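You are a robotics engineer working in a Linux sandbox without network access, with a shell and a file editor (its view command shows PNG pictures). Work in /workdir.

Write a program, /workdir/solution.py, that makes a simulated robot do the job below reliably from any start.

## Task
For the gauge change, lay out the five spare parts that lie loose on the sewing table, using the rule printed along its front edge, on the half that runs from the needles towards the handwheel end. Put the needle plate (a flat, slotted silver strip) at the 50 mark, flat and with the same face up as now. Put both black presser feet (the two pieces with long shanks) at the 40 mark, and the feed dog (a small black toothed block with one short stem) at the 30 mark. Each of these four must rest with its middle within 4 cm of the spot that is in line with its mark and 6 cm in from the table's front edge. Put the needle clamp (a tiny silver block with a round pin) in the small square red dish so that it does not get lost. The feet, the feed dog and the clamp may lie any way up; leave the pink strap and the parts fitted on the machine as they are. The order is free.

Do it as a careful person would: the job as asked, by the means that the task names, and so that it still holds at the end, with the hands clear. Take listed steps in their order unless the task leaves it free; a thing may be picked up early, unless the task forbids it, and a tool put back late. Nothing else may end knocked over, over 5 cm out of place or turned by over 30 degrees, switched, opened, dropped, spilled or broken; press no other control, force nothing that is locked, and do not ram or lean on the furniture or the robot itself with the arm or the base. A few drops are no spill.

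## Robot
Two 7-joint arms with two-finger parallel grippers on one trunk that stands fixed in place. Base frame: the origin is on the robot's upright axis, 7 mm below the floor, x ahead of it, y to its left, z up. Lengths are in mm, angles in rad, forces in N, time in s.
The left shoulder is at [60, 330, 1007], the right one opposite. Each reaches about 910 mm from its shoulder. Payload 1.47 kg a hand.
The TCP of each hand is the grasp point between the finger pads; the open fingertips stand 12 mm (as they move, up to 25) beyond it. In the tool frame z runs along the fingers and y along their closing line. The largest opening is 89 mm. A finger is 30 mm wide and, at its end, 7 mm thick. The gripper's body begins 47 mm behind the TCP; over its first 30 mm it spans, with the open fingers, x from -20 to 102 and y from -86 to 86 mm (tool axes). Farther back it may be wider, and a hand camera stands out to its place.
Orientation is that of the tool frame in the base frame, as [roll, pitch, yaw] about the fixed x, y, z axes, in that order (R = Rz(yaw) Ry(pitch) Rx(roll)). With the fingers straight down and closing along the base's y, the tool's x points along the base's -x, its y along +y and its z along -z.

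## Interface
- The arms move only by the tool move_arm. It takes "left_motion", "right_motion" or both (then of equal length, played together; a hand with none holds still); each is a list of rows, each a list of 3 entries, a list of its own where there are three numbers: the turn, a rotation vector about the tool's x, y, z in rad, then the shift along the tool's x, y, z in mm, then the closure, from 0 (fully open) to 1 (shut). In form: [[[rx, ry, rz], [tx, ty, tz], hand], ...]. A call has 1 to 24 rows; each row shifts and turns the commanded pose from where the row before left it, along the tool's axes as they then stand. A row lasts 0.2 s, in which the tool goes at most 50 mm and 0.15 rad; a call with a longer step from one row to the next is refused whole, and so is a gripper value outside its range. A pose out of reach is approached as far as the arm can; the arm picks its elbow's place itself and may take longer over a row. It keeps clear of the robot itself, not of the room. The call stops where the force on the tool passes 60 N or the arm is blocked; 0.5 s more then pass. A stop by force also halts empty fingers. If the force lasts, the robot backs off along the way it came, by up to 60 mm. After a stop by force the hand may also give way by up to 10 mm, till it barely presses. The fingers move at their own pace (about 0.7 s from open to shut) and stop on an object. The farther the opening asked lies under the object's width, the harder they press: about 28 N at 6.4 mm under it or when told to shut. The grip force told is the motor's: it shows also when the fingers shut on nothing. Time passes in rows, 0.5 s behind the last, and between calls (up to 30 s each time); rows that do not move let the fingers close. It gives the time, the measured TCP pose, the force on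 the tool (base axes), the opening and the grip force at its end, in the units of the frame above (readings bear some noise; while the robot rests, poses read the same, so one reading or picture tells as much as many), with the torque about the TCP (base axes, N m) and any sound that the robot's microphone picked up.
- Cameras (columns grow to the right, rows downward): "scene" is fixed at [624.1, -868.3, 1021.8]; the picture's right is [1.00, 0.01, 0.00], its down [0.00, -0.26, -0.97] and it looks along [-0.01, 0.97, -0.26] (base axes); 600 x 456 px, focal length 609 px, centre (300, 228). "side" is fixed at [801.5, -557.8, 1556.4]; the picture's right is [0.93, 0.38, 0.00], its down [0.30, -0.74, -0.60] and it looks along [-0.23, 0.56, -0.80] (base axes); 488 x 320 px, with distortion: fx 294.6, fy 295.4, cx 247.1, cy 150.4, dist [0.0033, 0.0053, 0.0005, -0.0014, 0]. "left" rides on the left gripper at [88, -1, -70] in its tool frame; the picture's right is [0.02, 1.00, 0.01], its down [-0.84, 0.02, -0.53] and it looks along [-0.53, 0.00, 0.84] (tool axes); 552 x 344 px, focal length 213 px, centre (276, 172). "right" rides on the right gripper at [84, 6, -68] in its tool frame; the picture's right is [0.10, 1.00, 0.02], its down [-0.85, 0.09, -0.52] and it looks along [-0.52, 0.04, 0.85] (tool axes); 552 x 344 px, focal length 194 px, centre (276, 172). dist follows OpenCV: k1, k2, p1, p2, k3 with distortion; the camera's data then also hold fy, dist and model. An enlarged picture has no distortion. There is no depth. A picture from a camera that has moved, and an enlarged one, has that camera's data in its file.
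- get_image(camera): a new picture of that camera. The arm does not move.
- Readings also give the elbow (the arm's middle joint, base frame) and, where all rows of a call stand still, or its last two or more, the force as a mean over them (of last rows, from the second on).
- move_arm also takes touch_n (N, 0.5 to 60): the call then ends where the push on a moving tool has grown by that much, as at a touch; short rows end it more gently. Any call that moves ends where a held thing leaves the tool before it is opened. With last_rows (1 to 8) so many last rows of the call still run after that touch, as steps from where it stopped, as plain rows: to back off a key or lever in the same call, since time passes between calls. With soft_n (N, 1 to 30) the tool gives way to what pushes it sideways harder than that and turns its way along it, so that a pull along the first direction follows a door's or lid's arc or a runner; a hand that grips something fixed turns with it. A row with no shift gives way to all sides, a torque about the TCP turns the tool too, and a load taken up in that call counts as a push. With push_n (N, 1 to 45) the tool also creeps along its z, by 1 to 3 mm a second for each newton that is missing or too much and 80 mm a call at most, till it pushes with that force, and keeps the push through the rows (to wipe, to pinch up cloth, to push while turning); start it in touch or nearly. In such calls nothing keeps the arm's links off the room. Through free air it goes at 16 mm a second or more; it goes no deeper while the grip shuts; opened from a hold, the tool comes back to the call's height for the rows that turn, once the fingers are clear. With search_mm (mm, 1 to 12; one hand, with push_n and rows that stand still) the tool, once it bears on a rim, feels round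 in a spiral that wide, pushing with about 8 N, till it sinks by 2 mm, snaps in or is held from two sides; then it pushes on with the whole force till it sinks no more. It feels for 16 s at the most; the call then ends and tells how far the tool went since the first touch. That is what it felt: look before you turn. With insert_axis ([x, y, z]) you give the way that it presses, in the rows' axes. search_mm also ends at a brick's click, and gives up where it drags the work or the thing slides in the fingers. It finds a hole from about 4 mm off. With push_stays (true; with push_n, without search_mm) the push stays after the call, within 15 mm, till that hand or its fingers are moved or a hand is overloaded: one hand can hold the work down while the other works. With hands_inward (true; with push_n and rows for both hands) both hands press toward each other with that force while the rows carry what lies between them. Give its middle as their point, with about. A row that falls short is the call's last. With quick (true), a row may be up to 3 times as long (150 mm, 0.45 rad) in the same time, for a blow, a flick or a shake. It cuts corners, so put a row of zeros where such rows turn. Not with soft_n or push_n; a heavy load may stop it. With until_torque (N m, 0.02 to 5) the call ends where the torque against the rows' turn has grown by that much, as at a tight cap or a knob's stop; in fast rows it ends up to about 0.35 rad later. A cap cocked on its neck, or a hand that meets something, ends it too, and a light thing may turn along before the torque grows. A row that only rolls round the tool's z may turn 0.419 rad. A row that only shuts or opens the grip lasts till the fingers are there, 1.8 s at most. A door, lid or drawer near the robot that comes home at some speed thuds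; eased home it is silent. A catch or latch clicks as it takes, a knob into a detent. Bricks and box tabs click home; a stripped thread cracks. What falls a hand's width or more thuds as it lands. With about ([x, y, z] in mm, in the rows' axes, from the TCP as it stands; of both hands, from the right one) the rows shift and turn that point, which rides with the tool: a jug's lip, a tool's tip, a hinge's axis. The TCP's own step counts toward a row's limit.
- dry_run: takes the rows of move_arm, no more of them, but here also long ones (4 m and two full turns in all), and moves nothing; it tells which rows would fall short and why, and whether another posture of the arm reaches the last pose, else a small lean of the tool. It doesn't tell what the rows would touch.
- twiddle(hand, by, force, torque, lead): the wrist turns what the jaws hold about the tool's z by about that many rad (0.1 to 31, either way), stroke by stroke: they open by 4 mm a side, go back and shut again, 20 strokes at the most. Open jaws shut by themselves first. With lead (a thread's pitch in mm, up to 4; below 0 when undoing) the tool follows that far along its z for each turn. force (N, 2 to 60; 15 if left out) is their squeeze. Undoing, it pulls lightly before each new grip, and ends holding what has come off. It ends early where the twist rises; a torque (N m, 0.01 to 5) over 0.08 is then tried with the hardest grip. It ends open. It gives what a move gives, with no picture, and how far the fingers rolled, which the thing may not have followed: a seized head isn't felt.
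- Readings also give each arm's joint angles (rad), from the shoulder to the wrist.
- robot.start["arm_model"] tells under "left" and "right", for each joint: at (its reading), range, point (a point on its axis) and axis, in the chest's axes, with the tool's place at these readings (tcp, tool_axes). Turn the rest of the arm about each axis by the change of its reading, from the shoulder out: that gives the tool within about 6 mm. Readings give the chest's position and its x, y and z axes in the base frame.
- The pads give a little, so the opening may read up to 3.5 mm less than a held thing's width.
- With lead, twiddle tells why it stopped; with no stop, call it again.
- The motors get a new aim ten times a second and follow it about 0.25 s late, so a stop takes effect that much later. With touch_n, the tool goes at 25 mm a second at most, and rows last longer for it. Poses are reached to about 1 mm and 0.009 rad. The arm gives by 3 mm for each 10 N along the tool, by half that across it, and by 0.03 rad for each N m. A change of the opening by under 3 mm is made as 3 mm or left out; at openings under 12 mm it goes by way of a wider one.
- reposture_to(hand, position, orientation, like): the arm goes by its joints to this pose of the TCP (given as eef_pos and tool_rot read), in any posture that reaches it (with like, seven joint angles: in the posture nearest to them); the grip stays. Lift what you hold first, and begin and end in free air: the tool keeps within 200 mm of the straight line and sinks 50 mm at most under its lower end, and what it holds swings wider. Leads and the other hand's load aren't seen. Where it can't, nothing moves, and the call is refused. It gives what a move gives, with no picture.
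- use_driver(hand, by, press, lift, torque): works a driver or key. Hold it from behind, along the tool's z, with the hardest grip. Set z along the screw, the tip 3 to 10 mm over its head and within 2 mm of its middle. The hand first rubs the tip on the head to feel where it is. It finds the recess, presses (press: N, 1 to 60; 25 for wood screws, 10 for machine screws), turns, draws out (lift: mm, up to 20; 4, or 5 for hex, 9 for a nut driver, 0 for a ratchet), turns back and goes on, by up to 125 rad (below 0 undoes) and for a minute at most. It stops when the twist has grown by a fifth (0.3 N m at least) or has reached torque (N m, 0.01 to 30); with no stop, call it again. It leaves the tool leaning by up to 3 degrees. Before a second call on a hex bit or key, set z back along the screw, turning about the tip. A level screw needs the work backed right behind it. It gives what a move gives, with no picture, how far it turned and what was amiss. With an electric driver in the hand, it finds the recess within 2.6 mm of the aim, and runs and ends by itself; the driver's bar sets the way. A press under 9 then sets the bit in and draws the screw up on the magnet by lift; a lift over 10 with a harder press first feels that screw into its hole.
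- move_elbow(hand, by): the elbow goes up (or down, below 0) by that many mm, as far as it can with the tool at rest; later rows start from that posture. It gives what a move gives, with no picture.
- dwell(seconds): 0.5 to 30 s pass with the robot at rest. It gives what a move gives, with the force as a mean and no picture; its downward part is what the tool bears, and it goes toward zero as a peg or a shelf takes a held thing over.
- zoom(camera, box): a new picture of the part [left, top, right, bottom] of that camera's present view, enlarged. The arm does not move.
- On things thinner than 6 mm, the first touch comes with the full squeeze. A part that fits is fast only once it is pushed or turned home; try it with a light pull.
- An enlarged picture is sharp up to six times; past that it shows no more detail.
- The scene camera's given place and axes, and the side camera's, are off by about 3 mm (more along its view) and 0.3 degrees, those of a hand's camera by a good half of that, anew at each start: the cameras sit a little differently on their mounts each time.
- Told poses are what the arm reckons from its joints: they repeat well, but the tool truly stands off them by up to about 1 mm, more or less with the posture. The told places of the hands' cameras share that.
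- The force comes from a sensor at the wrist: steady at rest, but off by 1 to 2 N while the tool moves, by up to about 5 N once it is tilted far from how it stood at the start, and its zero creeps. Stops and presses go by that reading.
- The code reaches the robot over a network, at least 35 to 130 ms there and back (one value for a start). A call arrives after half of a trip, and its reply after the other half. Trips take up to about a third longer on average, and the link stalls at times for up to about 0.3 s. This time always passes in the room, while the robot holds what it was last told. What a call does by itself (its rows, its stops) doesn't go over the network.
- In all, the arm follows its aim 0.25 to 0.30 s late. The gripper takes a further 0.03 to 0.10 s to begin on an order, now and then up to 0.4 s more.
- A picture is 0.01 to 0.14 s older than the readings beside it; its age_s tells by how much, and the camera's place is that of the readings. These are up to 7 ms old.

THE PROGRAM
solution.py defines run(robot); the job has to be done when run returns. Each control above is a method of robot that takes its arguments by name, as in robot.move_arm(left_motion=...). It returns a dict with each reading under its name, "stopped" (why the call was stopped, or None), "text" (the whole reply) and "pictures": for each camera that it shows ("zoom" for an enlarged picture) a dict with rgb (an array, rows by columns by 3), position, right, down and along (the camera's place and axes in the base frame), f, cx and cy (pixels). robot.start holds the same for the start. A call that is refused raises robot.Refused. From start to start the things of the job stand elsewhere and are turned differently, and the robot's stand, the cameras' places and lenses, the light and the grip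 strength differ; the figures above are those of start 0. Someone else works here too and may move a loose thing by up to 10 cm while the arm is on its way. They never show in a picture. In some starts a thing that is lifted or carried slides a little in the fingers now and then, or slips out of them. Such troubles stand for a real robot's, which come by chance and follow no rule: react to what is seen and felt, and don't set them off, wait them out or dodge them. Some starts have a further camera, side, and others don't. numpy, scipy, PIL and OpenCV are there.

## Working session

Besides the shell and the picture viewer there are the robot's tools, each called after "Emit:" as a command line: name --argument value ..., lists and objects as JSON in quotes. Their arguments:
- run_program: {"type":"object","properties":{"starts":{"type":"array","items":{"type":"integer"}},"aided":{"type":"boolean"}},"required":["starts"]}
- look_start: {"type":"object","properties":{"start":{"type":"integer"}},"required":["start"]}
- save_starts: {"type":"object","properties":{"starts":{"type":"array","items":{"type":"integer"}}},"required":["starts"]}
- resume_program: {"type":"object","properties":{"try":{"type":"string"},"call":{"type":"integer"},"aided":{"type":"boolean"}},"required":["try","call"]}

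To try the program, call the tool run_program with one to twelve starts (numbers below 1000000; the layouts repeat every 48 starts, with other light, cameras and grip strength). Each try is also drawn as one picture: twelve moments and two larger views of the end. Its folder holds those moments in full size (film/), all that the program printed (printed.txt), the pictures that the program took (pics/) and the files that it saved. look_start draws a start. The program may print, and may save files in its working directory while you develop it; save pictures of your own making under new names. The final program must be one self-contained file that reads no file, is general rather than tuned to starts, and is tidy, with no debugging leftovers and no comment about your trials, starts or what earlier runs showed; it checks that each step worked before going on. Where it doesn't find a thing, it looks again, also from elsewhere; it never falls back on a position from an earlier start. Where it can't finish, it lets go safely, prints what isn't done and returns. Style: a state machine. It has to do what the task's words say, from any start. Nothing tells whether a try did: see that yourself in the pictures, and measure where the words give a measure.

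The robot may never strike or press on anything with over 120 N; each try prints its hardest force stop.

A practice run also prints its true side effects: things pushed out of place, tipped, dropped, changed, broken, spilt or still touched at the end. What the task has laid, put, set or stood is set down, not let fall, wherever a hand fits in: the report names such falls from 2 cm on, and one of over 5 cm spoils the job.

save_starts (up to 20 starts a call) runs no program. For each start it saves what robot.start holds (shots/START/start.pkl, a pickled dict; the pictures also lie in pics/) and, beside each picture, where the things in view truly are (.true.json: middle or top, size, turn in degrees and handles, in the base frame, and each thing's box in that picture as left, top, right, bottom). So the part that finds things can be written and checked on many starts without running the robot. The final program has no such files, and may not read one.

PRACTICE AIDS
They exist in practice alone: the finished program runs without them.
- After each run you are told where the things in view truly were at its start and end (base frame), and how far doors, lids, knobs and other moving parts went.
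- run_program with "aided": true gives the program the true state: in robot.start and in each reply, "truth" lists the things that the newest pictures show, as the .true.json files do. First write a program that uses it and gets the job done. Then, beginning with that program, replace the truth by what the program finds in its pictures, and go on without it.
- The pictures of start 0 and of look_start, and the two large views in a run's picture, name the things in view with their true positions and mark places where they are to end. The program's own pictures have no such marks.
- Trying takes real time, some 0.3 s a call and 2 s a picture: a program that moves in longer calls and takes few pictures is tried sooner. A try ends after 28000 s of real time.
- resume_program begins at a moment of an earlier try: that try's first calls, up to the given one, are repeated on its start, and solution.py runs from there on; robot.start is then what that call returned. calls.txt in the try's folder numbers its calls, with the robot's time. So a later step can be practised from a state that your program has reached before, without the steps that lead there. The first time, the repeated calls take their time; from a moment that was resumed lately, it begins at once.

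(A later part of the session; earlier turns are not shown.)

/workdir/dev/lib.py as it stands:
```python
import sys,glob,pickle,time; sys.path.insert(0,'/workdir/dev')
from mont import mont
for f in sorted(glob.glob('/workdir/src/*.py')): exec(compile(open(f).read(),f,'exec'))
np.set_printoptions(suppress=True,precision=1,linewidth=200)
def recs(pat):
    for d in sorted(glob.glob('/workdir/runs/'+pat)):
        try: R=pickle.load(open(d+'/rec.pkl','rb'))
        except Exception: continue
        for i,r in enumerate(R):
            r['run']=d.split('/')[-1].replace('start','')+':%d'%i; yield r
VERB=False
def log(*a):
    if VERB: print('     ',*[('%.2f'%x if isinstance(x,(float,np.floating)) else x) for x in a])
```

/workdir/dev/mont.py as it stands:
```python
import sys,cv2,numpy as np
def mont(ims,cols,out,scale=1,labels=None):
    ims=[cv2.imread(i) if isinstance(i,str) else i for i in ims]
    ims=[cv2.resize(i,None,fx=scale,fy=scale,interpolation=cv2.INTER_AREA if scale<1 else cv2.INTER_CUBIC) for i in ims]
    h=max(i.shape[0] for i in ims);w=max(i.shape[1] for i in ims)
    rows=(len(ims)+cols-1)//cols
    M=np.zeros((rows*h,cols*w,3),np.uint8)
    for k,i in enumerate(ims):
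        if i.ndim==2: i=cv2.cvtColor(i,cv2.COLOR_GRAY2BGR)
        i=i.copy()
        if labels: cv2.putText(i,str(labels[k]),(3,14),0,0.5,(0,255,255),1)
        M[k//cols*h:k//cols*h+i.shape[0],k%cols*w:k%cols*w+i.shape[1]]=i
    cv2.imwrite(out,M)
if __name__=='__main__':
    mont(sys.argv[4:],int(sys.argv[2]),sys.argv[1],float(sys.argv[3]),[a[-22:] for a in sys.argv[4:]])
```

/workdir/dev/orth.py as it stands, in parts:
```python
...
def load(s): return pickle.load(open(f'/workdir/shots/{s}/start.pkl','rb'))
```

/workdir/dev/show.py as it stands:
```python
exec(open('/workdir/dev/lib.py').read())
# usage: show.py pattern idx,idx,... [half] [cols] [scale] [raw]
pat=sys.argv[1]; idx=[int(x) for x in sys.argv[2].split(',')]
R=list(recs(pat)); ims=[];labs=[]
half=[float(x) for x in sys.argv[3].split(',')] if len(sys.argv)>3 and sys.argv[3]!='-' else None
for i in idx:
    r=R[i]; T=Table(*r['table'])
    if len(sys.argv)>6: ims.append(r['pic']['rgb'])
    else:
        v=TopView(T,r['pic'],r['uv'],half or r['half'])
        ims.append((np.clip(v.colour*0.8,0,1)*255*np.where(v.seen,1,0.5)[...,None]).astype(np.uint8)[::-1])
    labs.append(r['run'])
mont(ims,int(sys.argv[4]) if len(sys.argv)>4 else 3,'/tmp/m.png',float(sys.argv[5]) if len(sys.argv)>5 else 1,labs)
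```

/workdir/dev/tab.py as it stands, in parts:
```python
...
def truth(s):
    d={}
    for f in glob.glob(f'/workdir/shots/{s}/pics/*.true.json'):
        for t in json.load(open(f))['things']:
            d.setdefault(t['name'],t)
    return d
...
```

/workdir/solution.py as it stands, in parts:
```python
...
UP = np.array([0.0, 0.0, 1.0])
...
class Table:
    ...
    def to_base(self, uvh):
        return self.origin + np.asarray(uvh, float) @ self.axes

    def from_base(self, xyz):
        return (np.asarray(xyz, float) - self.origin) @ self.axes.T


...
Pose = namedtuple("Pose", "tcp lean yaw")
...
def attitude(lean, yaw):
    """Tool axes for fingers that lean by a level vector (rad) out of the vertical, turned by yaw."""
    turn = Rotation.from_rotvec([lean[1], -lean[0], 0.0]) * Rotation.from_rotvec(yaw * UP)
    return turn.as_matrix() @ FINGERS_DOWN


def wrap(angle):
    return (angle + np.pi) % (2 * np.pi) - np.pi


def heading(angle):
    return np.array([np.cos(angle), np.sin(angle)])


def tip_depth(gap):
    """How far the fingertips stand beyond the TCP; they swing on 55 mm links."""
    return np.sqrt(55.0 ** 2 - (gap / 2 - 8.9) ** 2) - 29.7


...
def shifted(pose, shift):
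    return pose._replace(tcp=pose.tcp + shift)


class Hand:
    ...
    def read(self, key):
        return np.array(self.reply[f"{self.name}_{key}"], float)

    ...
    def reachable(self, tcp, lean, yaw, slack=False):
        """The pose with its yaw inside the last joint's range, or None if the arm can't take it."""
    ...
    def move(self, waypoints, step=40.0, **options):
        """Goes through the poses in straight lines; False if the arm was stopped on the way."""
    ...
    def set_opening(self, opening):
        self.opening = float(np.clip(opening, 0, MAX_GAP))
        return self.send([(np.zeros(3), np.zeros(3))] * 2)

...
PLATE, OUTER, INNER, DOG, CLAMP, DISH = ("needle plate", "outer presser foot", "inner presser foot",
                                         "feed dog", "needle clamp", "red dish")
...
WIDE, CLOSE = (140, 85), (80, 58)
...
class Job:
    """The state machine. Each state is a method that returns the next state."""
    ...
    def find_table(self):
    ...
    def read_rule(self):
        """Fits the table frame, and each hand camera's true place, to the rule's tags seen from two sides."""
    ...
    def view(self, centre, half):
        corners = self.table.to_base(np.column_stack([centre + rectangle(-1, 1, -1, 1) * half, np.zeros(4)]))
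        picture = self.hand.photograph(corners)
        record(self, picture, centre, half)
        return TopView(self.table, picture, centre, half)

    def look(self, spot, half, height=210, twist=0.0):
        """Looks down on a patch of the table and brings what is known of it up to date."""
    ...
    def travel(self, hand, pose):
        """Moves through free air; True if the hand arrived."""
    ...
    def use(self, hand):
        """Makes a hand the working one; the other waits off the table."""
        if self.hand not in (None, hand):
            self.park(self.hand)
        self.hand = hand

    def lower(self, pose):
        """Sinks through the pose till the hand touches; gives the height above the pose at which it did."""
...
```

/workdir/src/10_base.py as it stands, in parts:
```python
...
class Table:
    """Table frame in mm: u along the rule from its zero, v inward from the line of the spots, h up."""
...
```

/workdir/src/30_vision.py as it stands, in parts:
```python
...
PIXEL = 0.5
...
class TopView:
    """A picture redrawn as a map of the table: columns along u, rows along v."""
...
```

View /tmp/m.png

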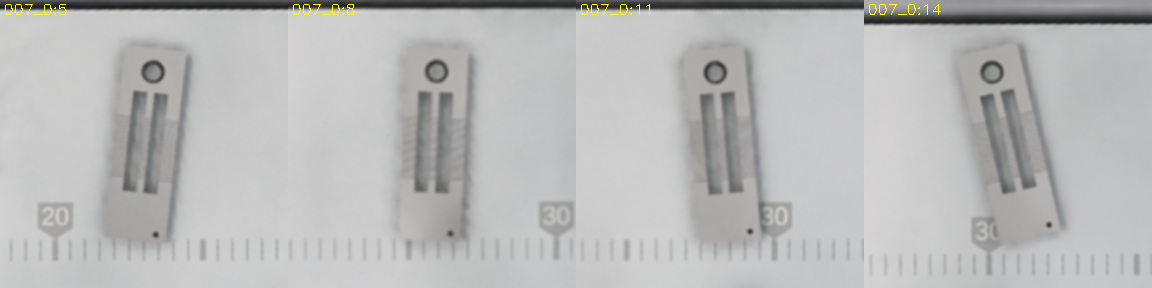

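```bash
cd /workdir && ls runs runs/007_start0 runs/007_start0/film | head -50; sed -n 18,26p runs/007_start0/calls.txt | cut -c1-260; tail -15 runs/007_start0/log.txt | cut -c1-220
```

```text
runs:
003_start0
004_start0
005_start0
006_start1
006_start13
006_start15
006_start2
006_start24
006_start28
007_start0

runs/007_start0:
calls.txt
film
film.png
log.txt
pics
printed.txt
rec.pkl
solution.py

runs/007_start0/film:
00_0s.png
01_19s.png
02_41s.png
03_63s.png
04_87s.png
05_114s.png
06_132s.png
07_159s.png
08_190s.png
09_232s.png
10_273s.png
11_315s.png
18 47.5 s move_arm
19 48.6 s move_arm
20 48.7 s zoom
21 52.4 s move_arm
22 54.1 s move_arm
23 55.3 s move_arm
24 57.2 s move_arm
25 62.6 s move_arm
26 62.8 s zoom
touch 1.27 0.70
   #134 301s l 2  [753.6, 80.4, 753.7] F [-0.5, -0.7, 0.3] g 24.00 27.30 j7 -2.28 el 1127 
STATE carry needle clamp
   #135 303s l 7  [752.0, 80.5, 764.5] F [-0.2, -0.8, 0.0] g 24.00 27.60 j7 -2.29 el 1132 
   #136 308s l 24  [729.8, 408.6, 770.3] F [0.1, -0.4, 0.0] g 23.60 27.00 j7 -2.13 el 1185 
STATE aim_at_dish needle clamp
  pic 44 aim_at_dish left [-286.3    0.4] (150, 150) eye [-235.   -99.1   67.1]
dish [-285.6   -3.9    0.7   32.5] 80.92 24
aim None
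STOPPED dish moved
   #138 311s l 16 {'touch_n': 2.5} [730.7, 407.6, 757.2] F [-0.4, -0.4, 0.9] g 23.60 27.30 j7 -2.11 el 1179 stopped in row 8 (left hand): the force on the tool changed by as much as was asked; the commanded pose now lies
   #139 312s l 12 {'touch_n': 2.5} [729.3, 408.8, 757.3] F [-0.3, -0.4, 0.7] g 23.60 27.10 j7 -2.10 el 1180 stopped in row 3 (left hand): the force on the tool changed by as much as was asked; the commanded pose now lies
   #140 313s l 2  [729.4, 408.7, 757.3] F [-0.1, -0.2, 0.3] g 30.40 0.10 j7 -2.10 el 1180 
   #141 315s l 6  [728.7, 409.1, 799.6] F [-0.1, -0.2, 0.2] g 30.40 0.00 j7 -2.18 el 1201 
cpu 59.26
```

```bash
cd /workdir && python3 dev/show.py '007*' 6,17,20,43 - 2 1 raw
```

```text
(no output)
```

View /tmp/m.png

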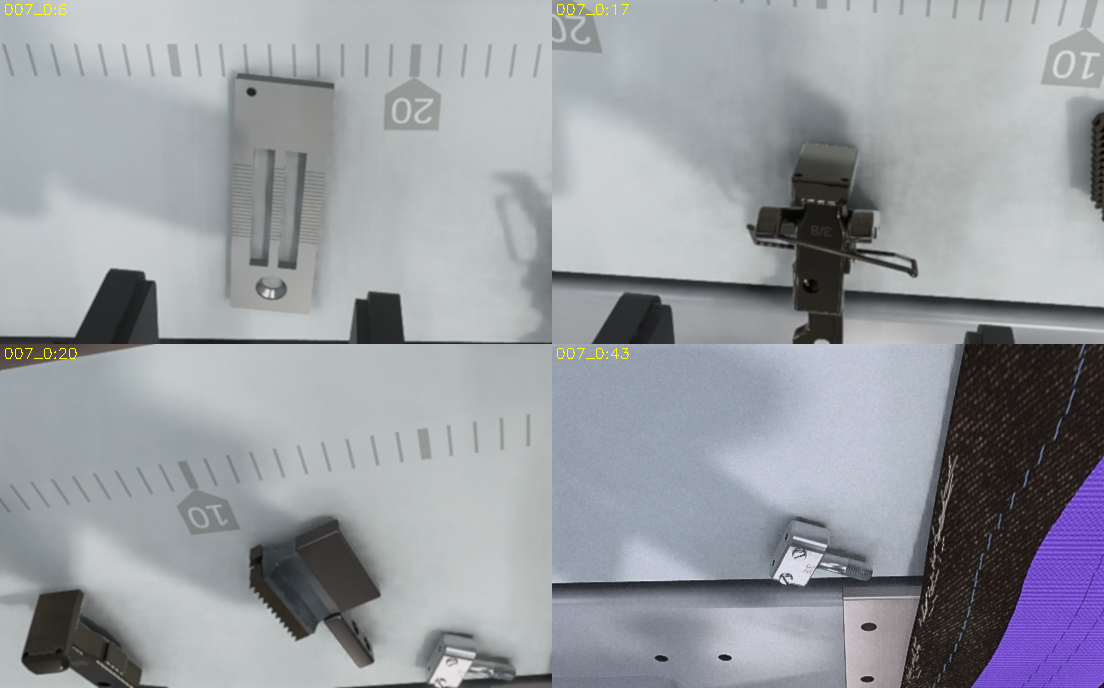

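```bash
cd /workdir && cat dev/tab.py; python3 - <<'E'
import pickle
R=pickle.load(open('runs/007_start0/rec.pkl','rb'))
for n,t in R[6]['truth'].items():
    if 'three' in n or 'dish' in n: print(t)
E
grep -n -i "plate" runs/00[345]*/solution.py | head
```

```text
import json,glob,pickle,numpy as np
def truth(s):
    d={}
    for f in glob.glob(f'/workdir/shots/{s}/pics/*.true.json'):
        for t in json.load(open(f))['things']:
            d.setdefault(t['name'],t)
    return d
if __name__=='__main__':
  for s in range(3,14):
    d=truth(s)
    st=pickle.load(open(f'/workdir/shots/{s}/start.pkl','rb'))
    print('---',s,list(st['pictures']),st['left_eef_pos'],st['right_eef_pos'],st['pictures']['scene']['position'])
    for n,t in d.items():
        if 'three' in n or 'mark' in n or 'dish' in n:
            print('  ',n.replace('three eighths ','')[:14].ljust(14),t.get('centre',t.get('top')),t.get('size'),t.get('yaw'),t.get('tilt'),t.get('foot_top_z'))
def frame(d):
    a=np.array(d['30 cm mark of the table rule']['top']);b=np.array(d['50 cm mark of the table rule']['top'])
    s=np.linalg.norm(b-a)/200; u=(b-a)/np.linalg.norm(b-a); v=np.array([-u[1],u[0],0])
    return a-300*s*u,u,v,s
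{'name': 'three eighths needle plate', 'centre': [712.0, -92.0, 726.0], 'size': [19.0, 61.0, 3.0], 'yaw': 81.0, 'tilt': 0, 'foot_top_z': [724.0, 727.0]}
{'name': 'three eighths outer presser foot', 'centre': [748.0, -18.0, 732.0], 'size': [15.0, 14.0, 35.0], 'yaw': -91.0, 'tilt': 76, 'foot_top_z': [721.0, 743.0]}
{'name': 'three eighths inner presser foot', 'centre': [728.0, -16.0, 739.0], 'size': [12.0, 21.0, 33.0], 'yaw': -95.0, 'tilt': 75, 'foot_top_z': [724.0, 753.0]}
{'name': 'three eighths feed dog', 'centre': [723.0, 52.0, 728.0], 'size': [11.0, 42.0, 23.0], 'yaw': -86.0, 'tilt': 80, 'foot_top_z': [720.0, 736.0]}
{'name': 'three eighths needle clamp', 'centre': [754.0, 81.0, 727.0], 'size': [17.0, 6.0, 22.0], 'yaw': -27.0, 'tilt': 90, 'foot_top_z': [724.0, 731.0]}
{'name': 'screw dish', 'top': [730.0, 410.0, 728.0], 'size': [64.0, 64.0], 'yaw': -49.0}
{'name': 'three eighths presser foot sole', 'centre': [724.0, -15.0, 737.0], 'moves': 'turns', 'axis': [-0.03, -1.0, 0.0], 'pivot': [731.0, -16.0, 732.0], 'now': 27.0, 'shut_open': [-4.0, 27.0]}
runs/003_start0/solution.py:26:        for n in ['inner presser foot','feed dog','needle clamp','needle plate']:
```

```bash
cd /workdir && cat > dev/exp_plate.py <<'E'

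def run(robot):
    job = Job(robot); job.find_table(); job.read_rule(); job.part = PLATE
    T = job.table; hand = job.hands[1]; job.use(hand)
    def true_plate():
        t = robot.truth['three eighths needle plate']
        return T.from_base(t['centre'])[:2], np.radians(t['yaw']), t['tilt']
    job.look((216*T.scale, 10), CLOSE)
    for tilt, press, under, steps in TRIALS:
        uv, yaw, _ = true_plate()
        yaw = wrap(2*(yaw + np.pi/2))/2
        width = 21*T.scale
        tilt = np.radians(tilt); lean = tilt*heading(yaw)
        corner = T.to_base([*uv, 4]) - (11 if tilt<0.1 else 3)*np.append(heading(yaw), 0)
        tcp = corner - attitude(lean, yaw) @ (11, 0, tip_depth(width) - 4)
        pose = hand.reachable(tcp, lean, yaw, slack=True) or Pose(tcp, lean, yaw + 2*np.pi)
        hand.opening = 32
        job.travel(hand, shifted(pose, 12*UP))
        h = job.lower(pose)
        z0 = hand.tcp[2]
        if press: hand.move([shifted(hand.pose, -press*UP)])
        if steps:
            for o in np.linspace(32, width-under, steps+1)[1:]: hand.set_opening(o)
        else: hand.set_opening(width - under)
        g1, dz = hand.gap, hand.tcp[2]-z0
        hand.move([shifted(hand.pose, 10*UP)], step=3)
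        ok = hand.read('finger_force') > 5
        g2, f2 = hand.gap, hand.read('finger_force')
        if ok:
            back = np.append(np.array([216*T.scale,5]) - uv, 0) @ T.axes
            hand.move([shifted(hand.pose, back + (0,-40,0)), shifted(hand.pose, back)], step=20)
            ok = hand.read('finger_force') > 5
            job.lower(shifted(pose, back))
        hand.set_opening(32)
        hand.move([shifted(hand.pose, 20*UP)], step=10)
        job.view(uv, (60, 60))
        print('tilt %.0f press %.1f under %.1f steps %d: touch %.1f gap %.1f dz %.1f -> %.1f F %.1f' % (np.degrees(tilt), press, under, steps, h, g1, dz, g2, f2), 'OK' if ok else 'FAIL', np.round(true_plate()[0]), true_plate()[2])
TRIALS=[(0,0,7,0),(0,1,7,0),(0,0,3,0),(4,0,3,0),(4,1,3,0),(4,1,7,0),(4,2,7,0),(4,0,7,3),(8,1,3,0),(12,1,3,0)]
E
cat src/*.py dev/exp_plate.py dev/wrap.py > solution.py
```

```text
(no output)
```

Emit:
run_program --starts '[0]' --aided true

```text
start 0: the program ran to its end; ended at 192 s after 108 calls; force stops 0; side effects: none; picture: runs/008_start0/film.png
truly, at the start (base frame, mm): three eighths needle plate middle [712.0, -92.0, 726.0], turned 81.0 degrees; 50 cm mark of the table rule top [689.0, -346.0, 724.0], turned -93.0 degrees; three eighths outer presser foot middle [748.0, -18.0, 732.0], turned -91.0 degrees; 40 cm mark of the table rule top [694.0, -252.0, 724.0], turned -93.0 degrees; three eighths inner presser foot middle [728.0, -16.0, 739.0], turned -95.0 degrees; three eighths feed dog middle [723.0, 52.0, 728.0], turned -86.0 degrees; 30 cm mark of the table rule top [699.0, -158.0, 724.0], turned -93.0 degrees; three eighths needle clamp middle [754.0, 81.0, 727.0], turned -27.0 degrees; screw dish top [730.0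, 410.0, 728.0], turned -49.0 degrees; bobbin winder lever middle [836.0, -218.0, 938.0], turned to 0.0 degrees (shut 0.0, open 25.0); reverse lever middle [792.0, -244.0, 789.0], turned to -0.0 degrees (shut 0.0, open 24.0); handwheel middle [836.0, -289.0, 875.0], turned to 0.0 degrees (shut 0.0, open 360.0); winder spindle middle [841.0, -193.0, 936.0], turned to 0.0 degrees (shut 0.0, open 360.0); thread take-up link middle [818.0, 96.0, 901.0], turned to 0.0 degrees (shut 0.0, open 52.0); right tension knob middle [799.0, 110.0, 838.0], turned to 0.0 degrees (shut -120.0, open 120.0); stitch length dial middle [781.0, -155.0, 772.0], turned to 0.0 degrees (shut -192.0, open 135.0)
truly, at the end (base frame, mm): three eighths needle plate middle [709.0, -79.0, 726.0], turned 80.0 degrees; 50 cm mark of the table rule top [689.0, -346.0, 724.0], turned -93.0 degrees; three eighths outer presser foot middle [748.0, -18.0, 732.0], turned -91.0 degrees; 40 cm mark of the table rule top [694.0, -252.0, 724.0], turned -93.0 degrees; three eighths inner presser foot middle [728.0, -16.0, 739.0], turned -95.0 degrees; three eighths feed dog middle [723.0, 52.0, 728.0], turned -86.0 degrees; 30 cm mark of the table rule top [699.0, -158.0, 724.0], turned -93.0 degrees; three eighths needle clamp middle [754.0, 81.0, 727.0], turned -27.0 degrees; screw dish top [730.0, 410.0, 728.0], turned -49.0 degrees; three eighths presser foot sole middle [724.0, -15.0, 737.0], turned to 27.0 degrees (shut -4.0, open 27.0); stitch length dial middle [781.0, -155.0, 772.0], turned to 0.0 degrees (shut -192.0, open 135.0); lamp key middle [804.0, 44.0, 851.0], slid to -0.0 (shut 0.0, open 3.0); reverse lever middle [792.0, -244.0, 789.0], turned to -0.0 degrees (shut 0.0, open 24.0); stitch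 key middle [805.0, 64.0, 851.0], slid to -0.0 (shut 0.0, open 3.0); right slide plate middle [853.0, 67.0, 727.0], slid to 0.0 (shut 0.0, open 49.0); right tension knob middle [799.0, 110.0, 838.0], turned to 0.0 degrees (shut -120.0, open 120.0)
truly, parts that move: bobbin winder lever turns from 0 (shut) to 25 (open) degrees: 0 at the start, 0 to 0 on the way, 0 at the end; reverse lever turns from 0 (shut) to 24 (open) degrees: -0 at the start, -0 to -0 on the way, -0 at the end; handwheel turns from 0 (shut) to 360 (open) degrees: 0 at the start, 0 to 0 on the way, 0 at the end; winder spindle turns from 0 (shut) to 360 (open) degrees: 0 at the start, 0 to 0 on the way, 0 at the end; thread take-up link turns from 0 (shut) to 52 (open) degrees: 0 at the start, 0 to 0 on the way, 0 at the end; right tension knob turns from -120 (shut) to 120 (open) degrees: 0 at the start, 0 to 0 on the way, 0 at the end; stitch length dial turns from -192 (shut) to 135 (open) degrees: 0 at the start, 0 to 0 on the way, 0 at the end; three eighths presser foot sole turns from -4 (shut) to 27 (open) degrees: 27 at the start, 27 to 27 on the way, 27 at the end
tilt 0 press 0.0 under 7.0 steps 0: touch -0.6 gap 19.6 dz 0.5 -> 19.6 F 27.5 OK [204.   4.] 0
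tilt 0 press 1.0 under 7.0 steps 0: touch -0.5 gap 19.6 dz 0.5 -> 19.6 F 28.2 OK [203.   4.] 0
tilt 0 press 0.0 under 3.0 steps 0: touch -0.7 gap 19.6 dz 0.5 -> 19.6 F 16.8 OK [202.   5.] 0
tilt 4 press 0.0 under 3.0 steps 0: touch -0.3 gap 19.2 dz 0.5 -> 19.2 F 18.1 OK [203.   5.] 0
tilt 4 press 1.0 under 3.0 steps 0: touch -0.1 gap 19.6 dz 0.4 -> 19.6 F 16.4 OK [203.   4.] 0
tilt 4 press 1.0 under 7.0 steps 0: touch -0.2 gap 12.8 dz 2.8 -> 12.8 F 0.1 FAIL [215.   2.] 0
tilt 4 press 2.0 under 7.0 steps 0: touch -0.2 gap 19.6 dz 0.4 -> 19.6 F 27.6 OK [203.   4.] 0
tilt 4 press 0.0 under 7.0 steps 3: touch -0.1 gap 12.8 dz 2.4 -> 12.4 F 0.1 FAIL [212.   2.] 0
tilt 8 press 1.0 under 3.0 steps 0: touch 0.0 gap 19.6 dz 0.4 -> 19.6 F 18.6 OK [203.   5.] 0
tilt 12 press 1.0 under 3.0 steps 0: touch 0.2 gap 19.6 dz 0.1 -> 19.6 F 16.8 OK [203.   5.] 0
```

```bash
cd /workdir && cat > dev/crops.py <<'E'
exec(open('/workdir/dev/lib.py').read())
# usage: crops.py pattern name max
pat,name,mx=sys.argv[1],sys.argv[2],int(sys.argv[3])
ims=[];labs=[];seen=set()
for r in recs(pat):
    if r.get('tag','look')!='look' and not r['run'].startswith('006'): continue
    T=Table(*r['table']); p=r['pic']; p.setdefault('hidden',np.zeros(p['rgb'].shape[:2],np.uint8))
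    t=r['truth'].get('three eighths '+name)
    if not t: continue
    uv=T.from_base(t['centre'])[:2]
    half=r.get('half',(140,85))
    if (abs(uv-r['uv'])>np.array(half)-15).any(): continue
    v=TopView(T,p,r['uv'],np.array(half)+30)
    key=(r['run'].split(':')[0],tuple(np.round(v.eye/15)),tuple(np.round(uv/5)))
    if key in seen: continue
    seen.add(key)
    c=((uv-v.corner)/PIXEL).astype(int)
    im=(np.clip(v.colour*0.85,0,1)*255).astype(np.uint8)[c[1]-70:c[1]+70,c[0]-70:c[0]+70][::-1]
    ims.append(im);labs.append(r['run'])
print(len(ims))
idx=np.linspace(0,len(ims)-1,min(mx,len(ims))).astype(int)
mont([ims[i] for i in idx],7,sys.argv[4] if len(sys.argv)>4 else '/tmp/m.png',1.2,[labs[i] for i in idx])
E
python3 dev/crops.py '00[67]*' 'feed dog' 21 /tmp/m.png; python3 dev/crops.py '00[7]*' 'inner presser foot' 14 /tmp/m2.png
```

```text
17
7
```

View /tmp/m.png

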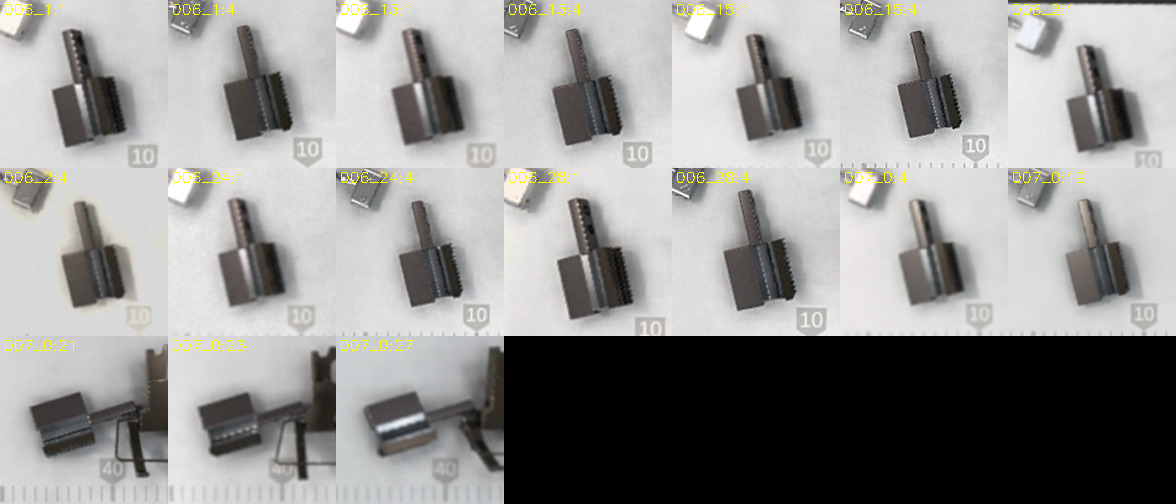

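View /tmp/m2.png

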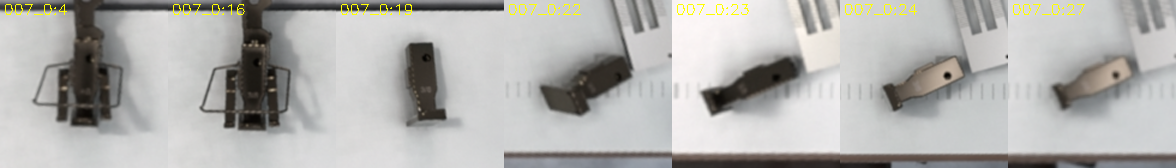

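```bash
cd /workdir && grep -E "^   #(7[5-9]|8[0-4]) " runs/007_start0/log.txt | cut -c1-150; python3 - <<'E'
import pickle
R=pickle.load(open('runs/007_start0/rec.pkl','rb'))
for i in (17,18,19,21,22):
  for n in ('inner presser foot','feed dog','outer presser foot'):
    t=R[i]['truth']['three eighths '+n]; print(i,n[:5],t['centre'],t['yaw'],t['tilt'],t['foot_top_z'])
E
```

```text
   #76 176s r 21 {'touch_n': 2.5} [708.1, 50.9, 752.4] F [-0.3, -0.2, 0.3] g 36.80 0.00 j7 -1.90 el 1071 stopped in row 16 (right hand): the force on 
   #77 177s r 3  [707.9, 50.8, 754.5] F [-0.3, 0.1, 0.0] g 36.80 0.10 j7 -1.90 el 1072 
   #78 178s r 2  [709.0, 51.8, 757.7] F [-0.4, 0.2, 4.0] g 5.50 26.40 j7 -1.90 el 1072 
   #79 180s r 7  [707.1, 49.6, 757.9] F [-0.1, -0.1, 0.6] g 5.50 27.10 j7 -1.91 el 1074 
   #80 185s r 21  [690.5, -220.0, 772.1] F [-0.1, -0.2, -0.3] g 5.50 26.60 j7 -1.20 el 1163 
   #81 187s r 16 {'touch_n': 2.5} [692.6, -220.9, 757.8] F [0.0, -0.3, 0.2] g 5.50 26.80 j7 -1.20 el 1156 stopped in row 7 (right hand): the force on 
   #82 189s r 13 {'touch_n': 2.5} [691.4, -220.6, 757.7] F [-0.2, -0.2, 0.4] g 5.50 26.90 j7 -1.20 el 1156 stopped in row 4 (right hand): the force on
   #83 190s r 2  [691.4, -220.6, 757.6] F [0.2, -0.3, -0.3] g 12.80 0.10 j7 -1.20 el 1156 
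   #84 192s r 6  [691.3, -220.6, 799.8] F [-0.1, -0.5, -0.2] g 12.80 0.10 j7 -1.23 el 1175 
17 inner [728.0, -16.0, 739.0] -95.0 75 [724.0, 753.0]
17 feed  [723.0, 52.0, 728.0] -86.0 80 [720.0, 736.0]
17 outer [748.0, -18.0, 732.0] -91.0 76 [721.0, 743.0]
18 inner [728.0, -14.0, 732.0] -91.0 101 [718.0, 745.0]
18 feed  [723.0, 52.0, 728.0] -86.0 80 [720.0, 736.0]
18 outer [713.0, -267.0, 732.0] -91.0 76 [721.0, 743.0]
19 inner [728.0, -14.0, 732.0] -91.0 101 [718.0, 745.0]
19 feed  [723.0, 52.0, 728.0] -86.0 80 [720.0, 736.0]
19 outer [713.0, -267.0, 732.0] -91.0 76 [721.0, 743.0]
21 inner [679.0, -146.0, 732.0] -159.0 101 [718.0, 745.0]
21 feed  [702.0, -240.0, 728.0] -173.0 80 [720.0, 736.0]
21 outer [713.0, -269.0, 732.0] -91.0 76 [721.0, 743.0]
22 inner [679.0, -146.0, 732.0] -159.0 101 [718.0, 745.0]
22 feed  [702.0, -240.0, 728.0] -173.0 80 [720.0, 736.0]
22 outer [713.0, -269.0, 732.0] -91.0 76 [721.0, 743.0]
```

```bash
cd /workdir && python3 dev/show.py '007*' 44,41 80,80 2 1.5 && cp /tmp/m.png /tmp/m2.png && python3 dev/show.py '007*' 44 - 1 1 raw
```

```text
(no output)
```

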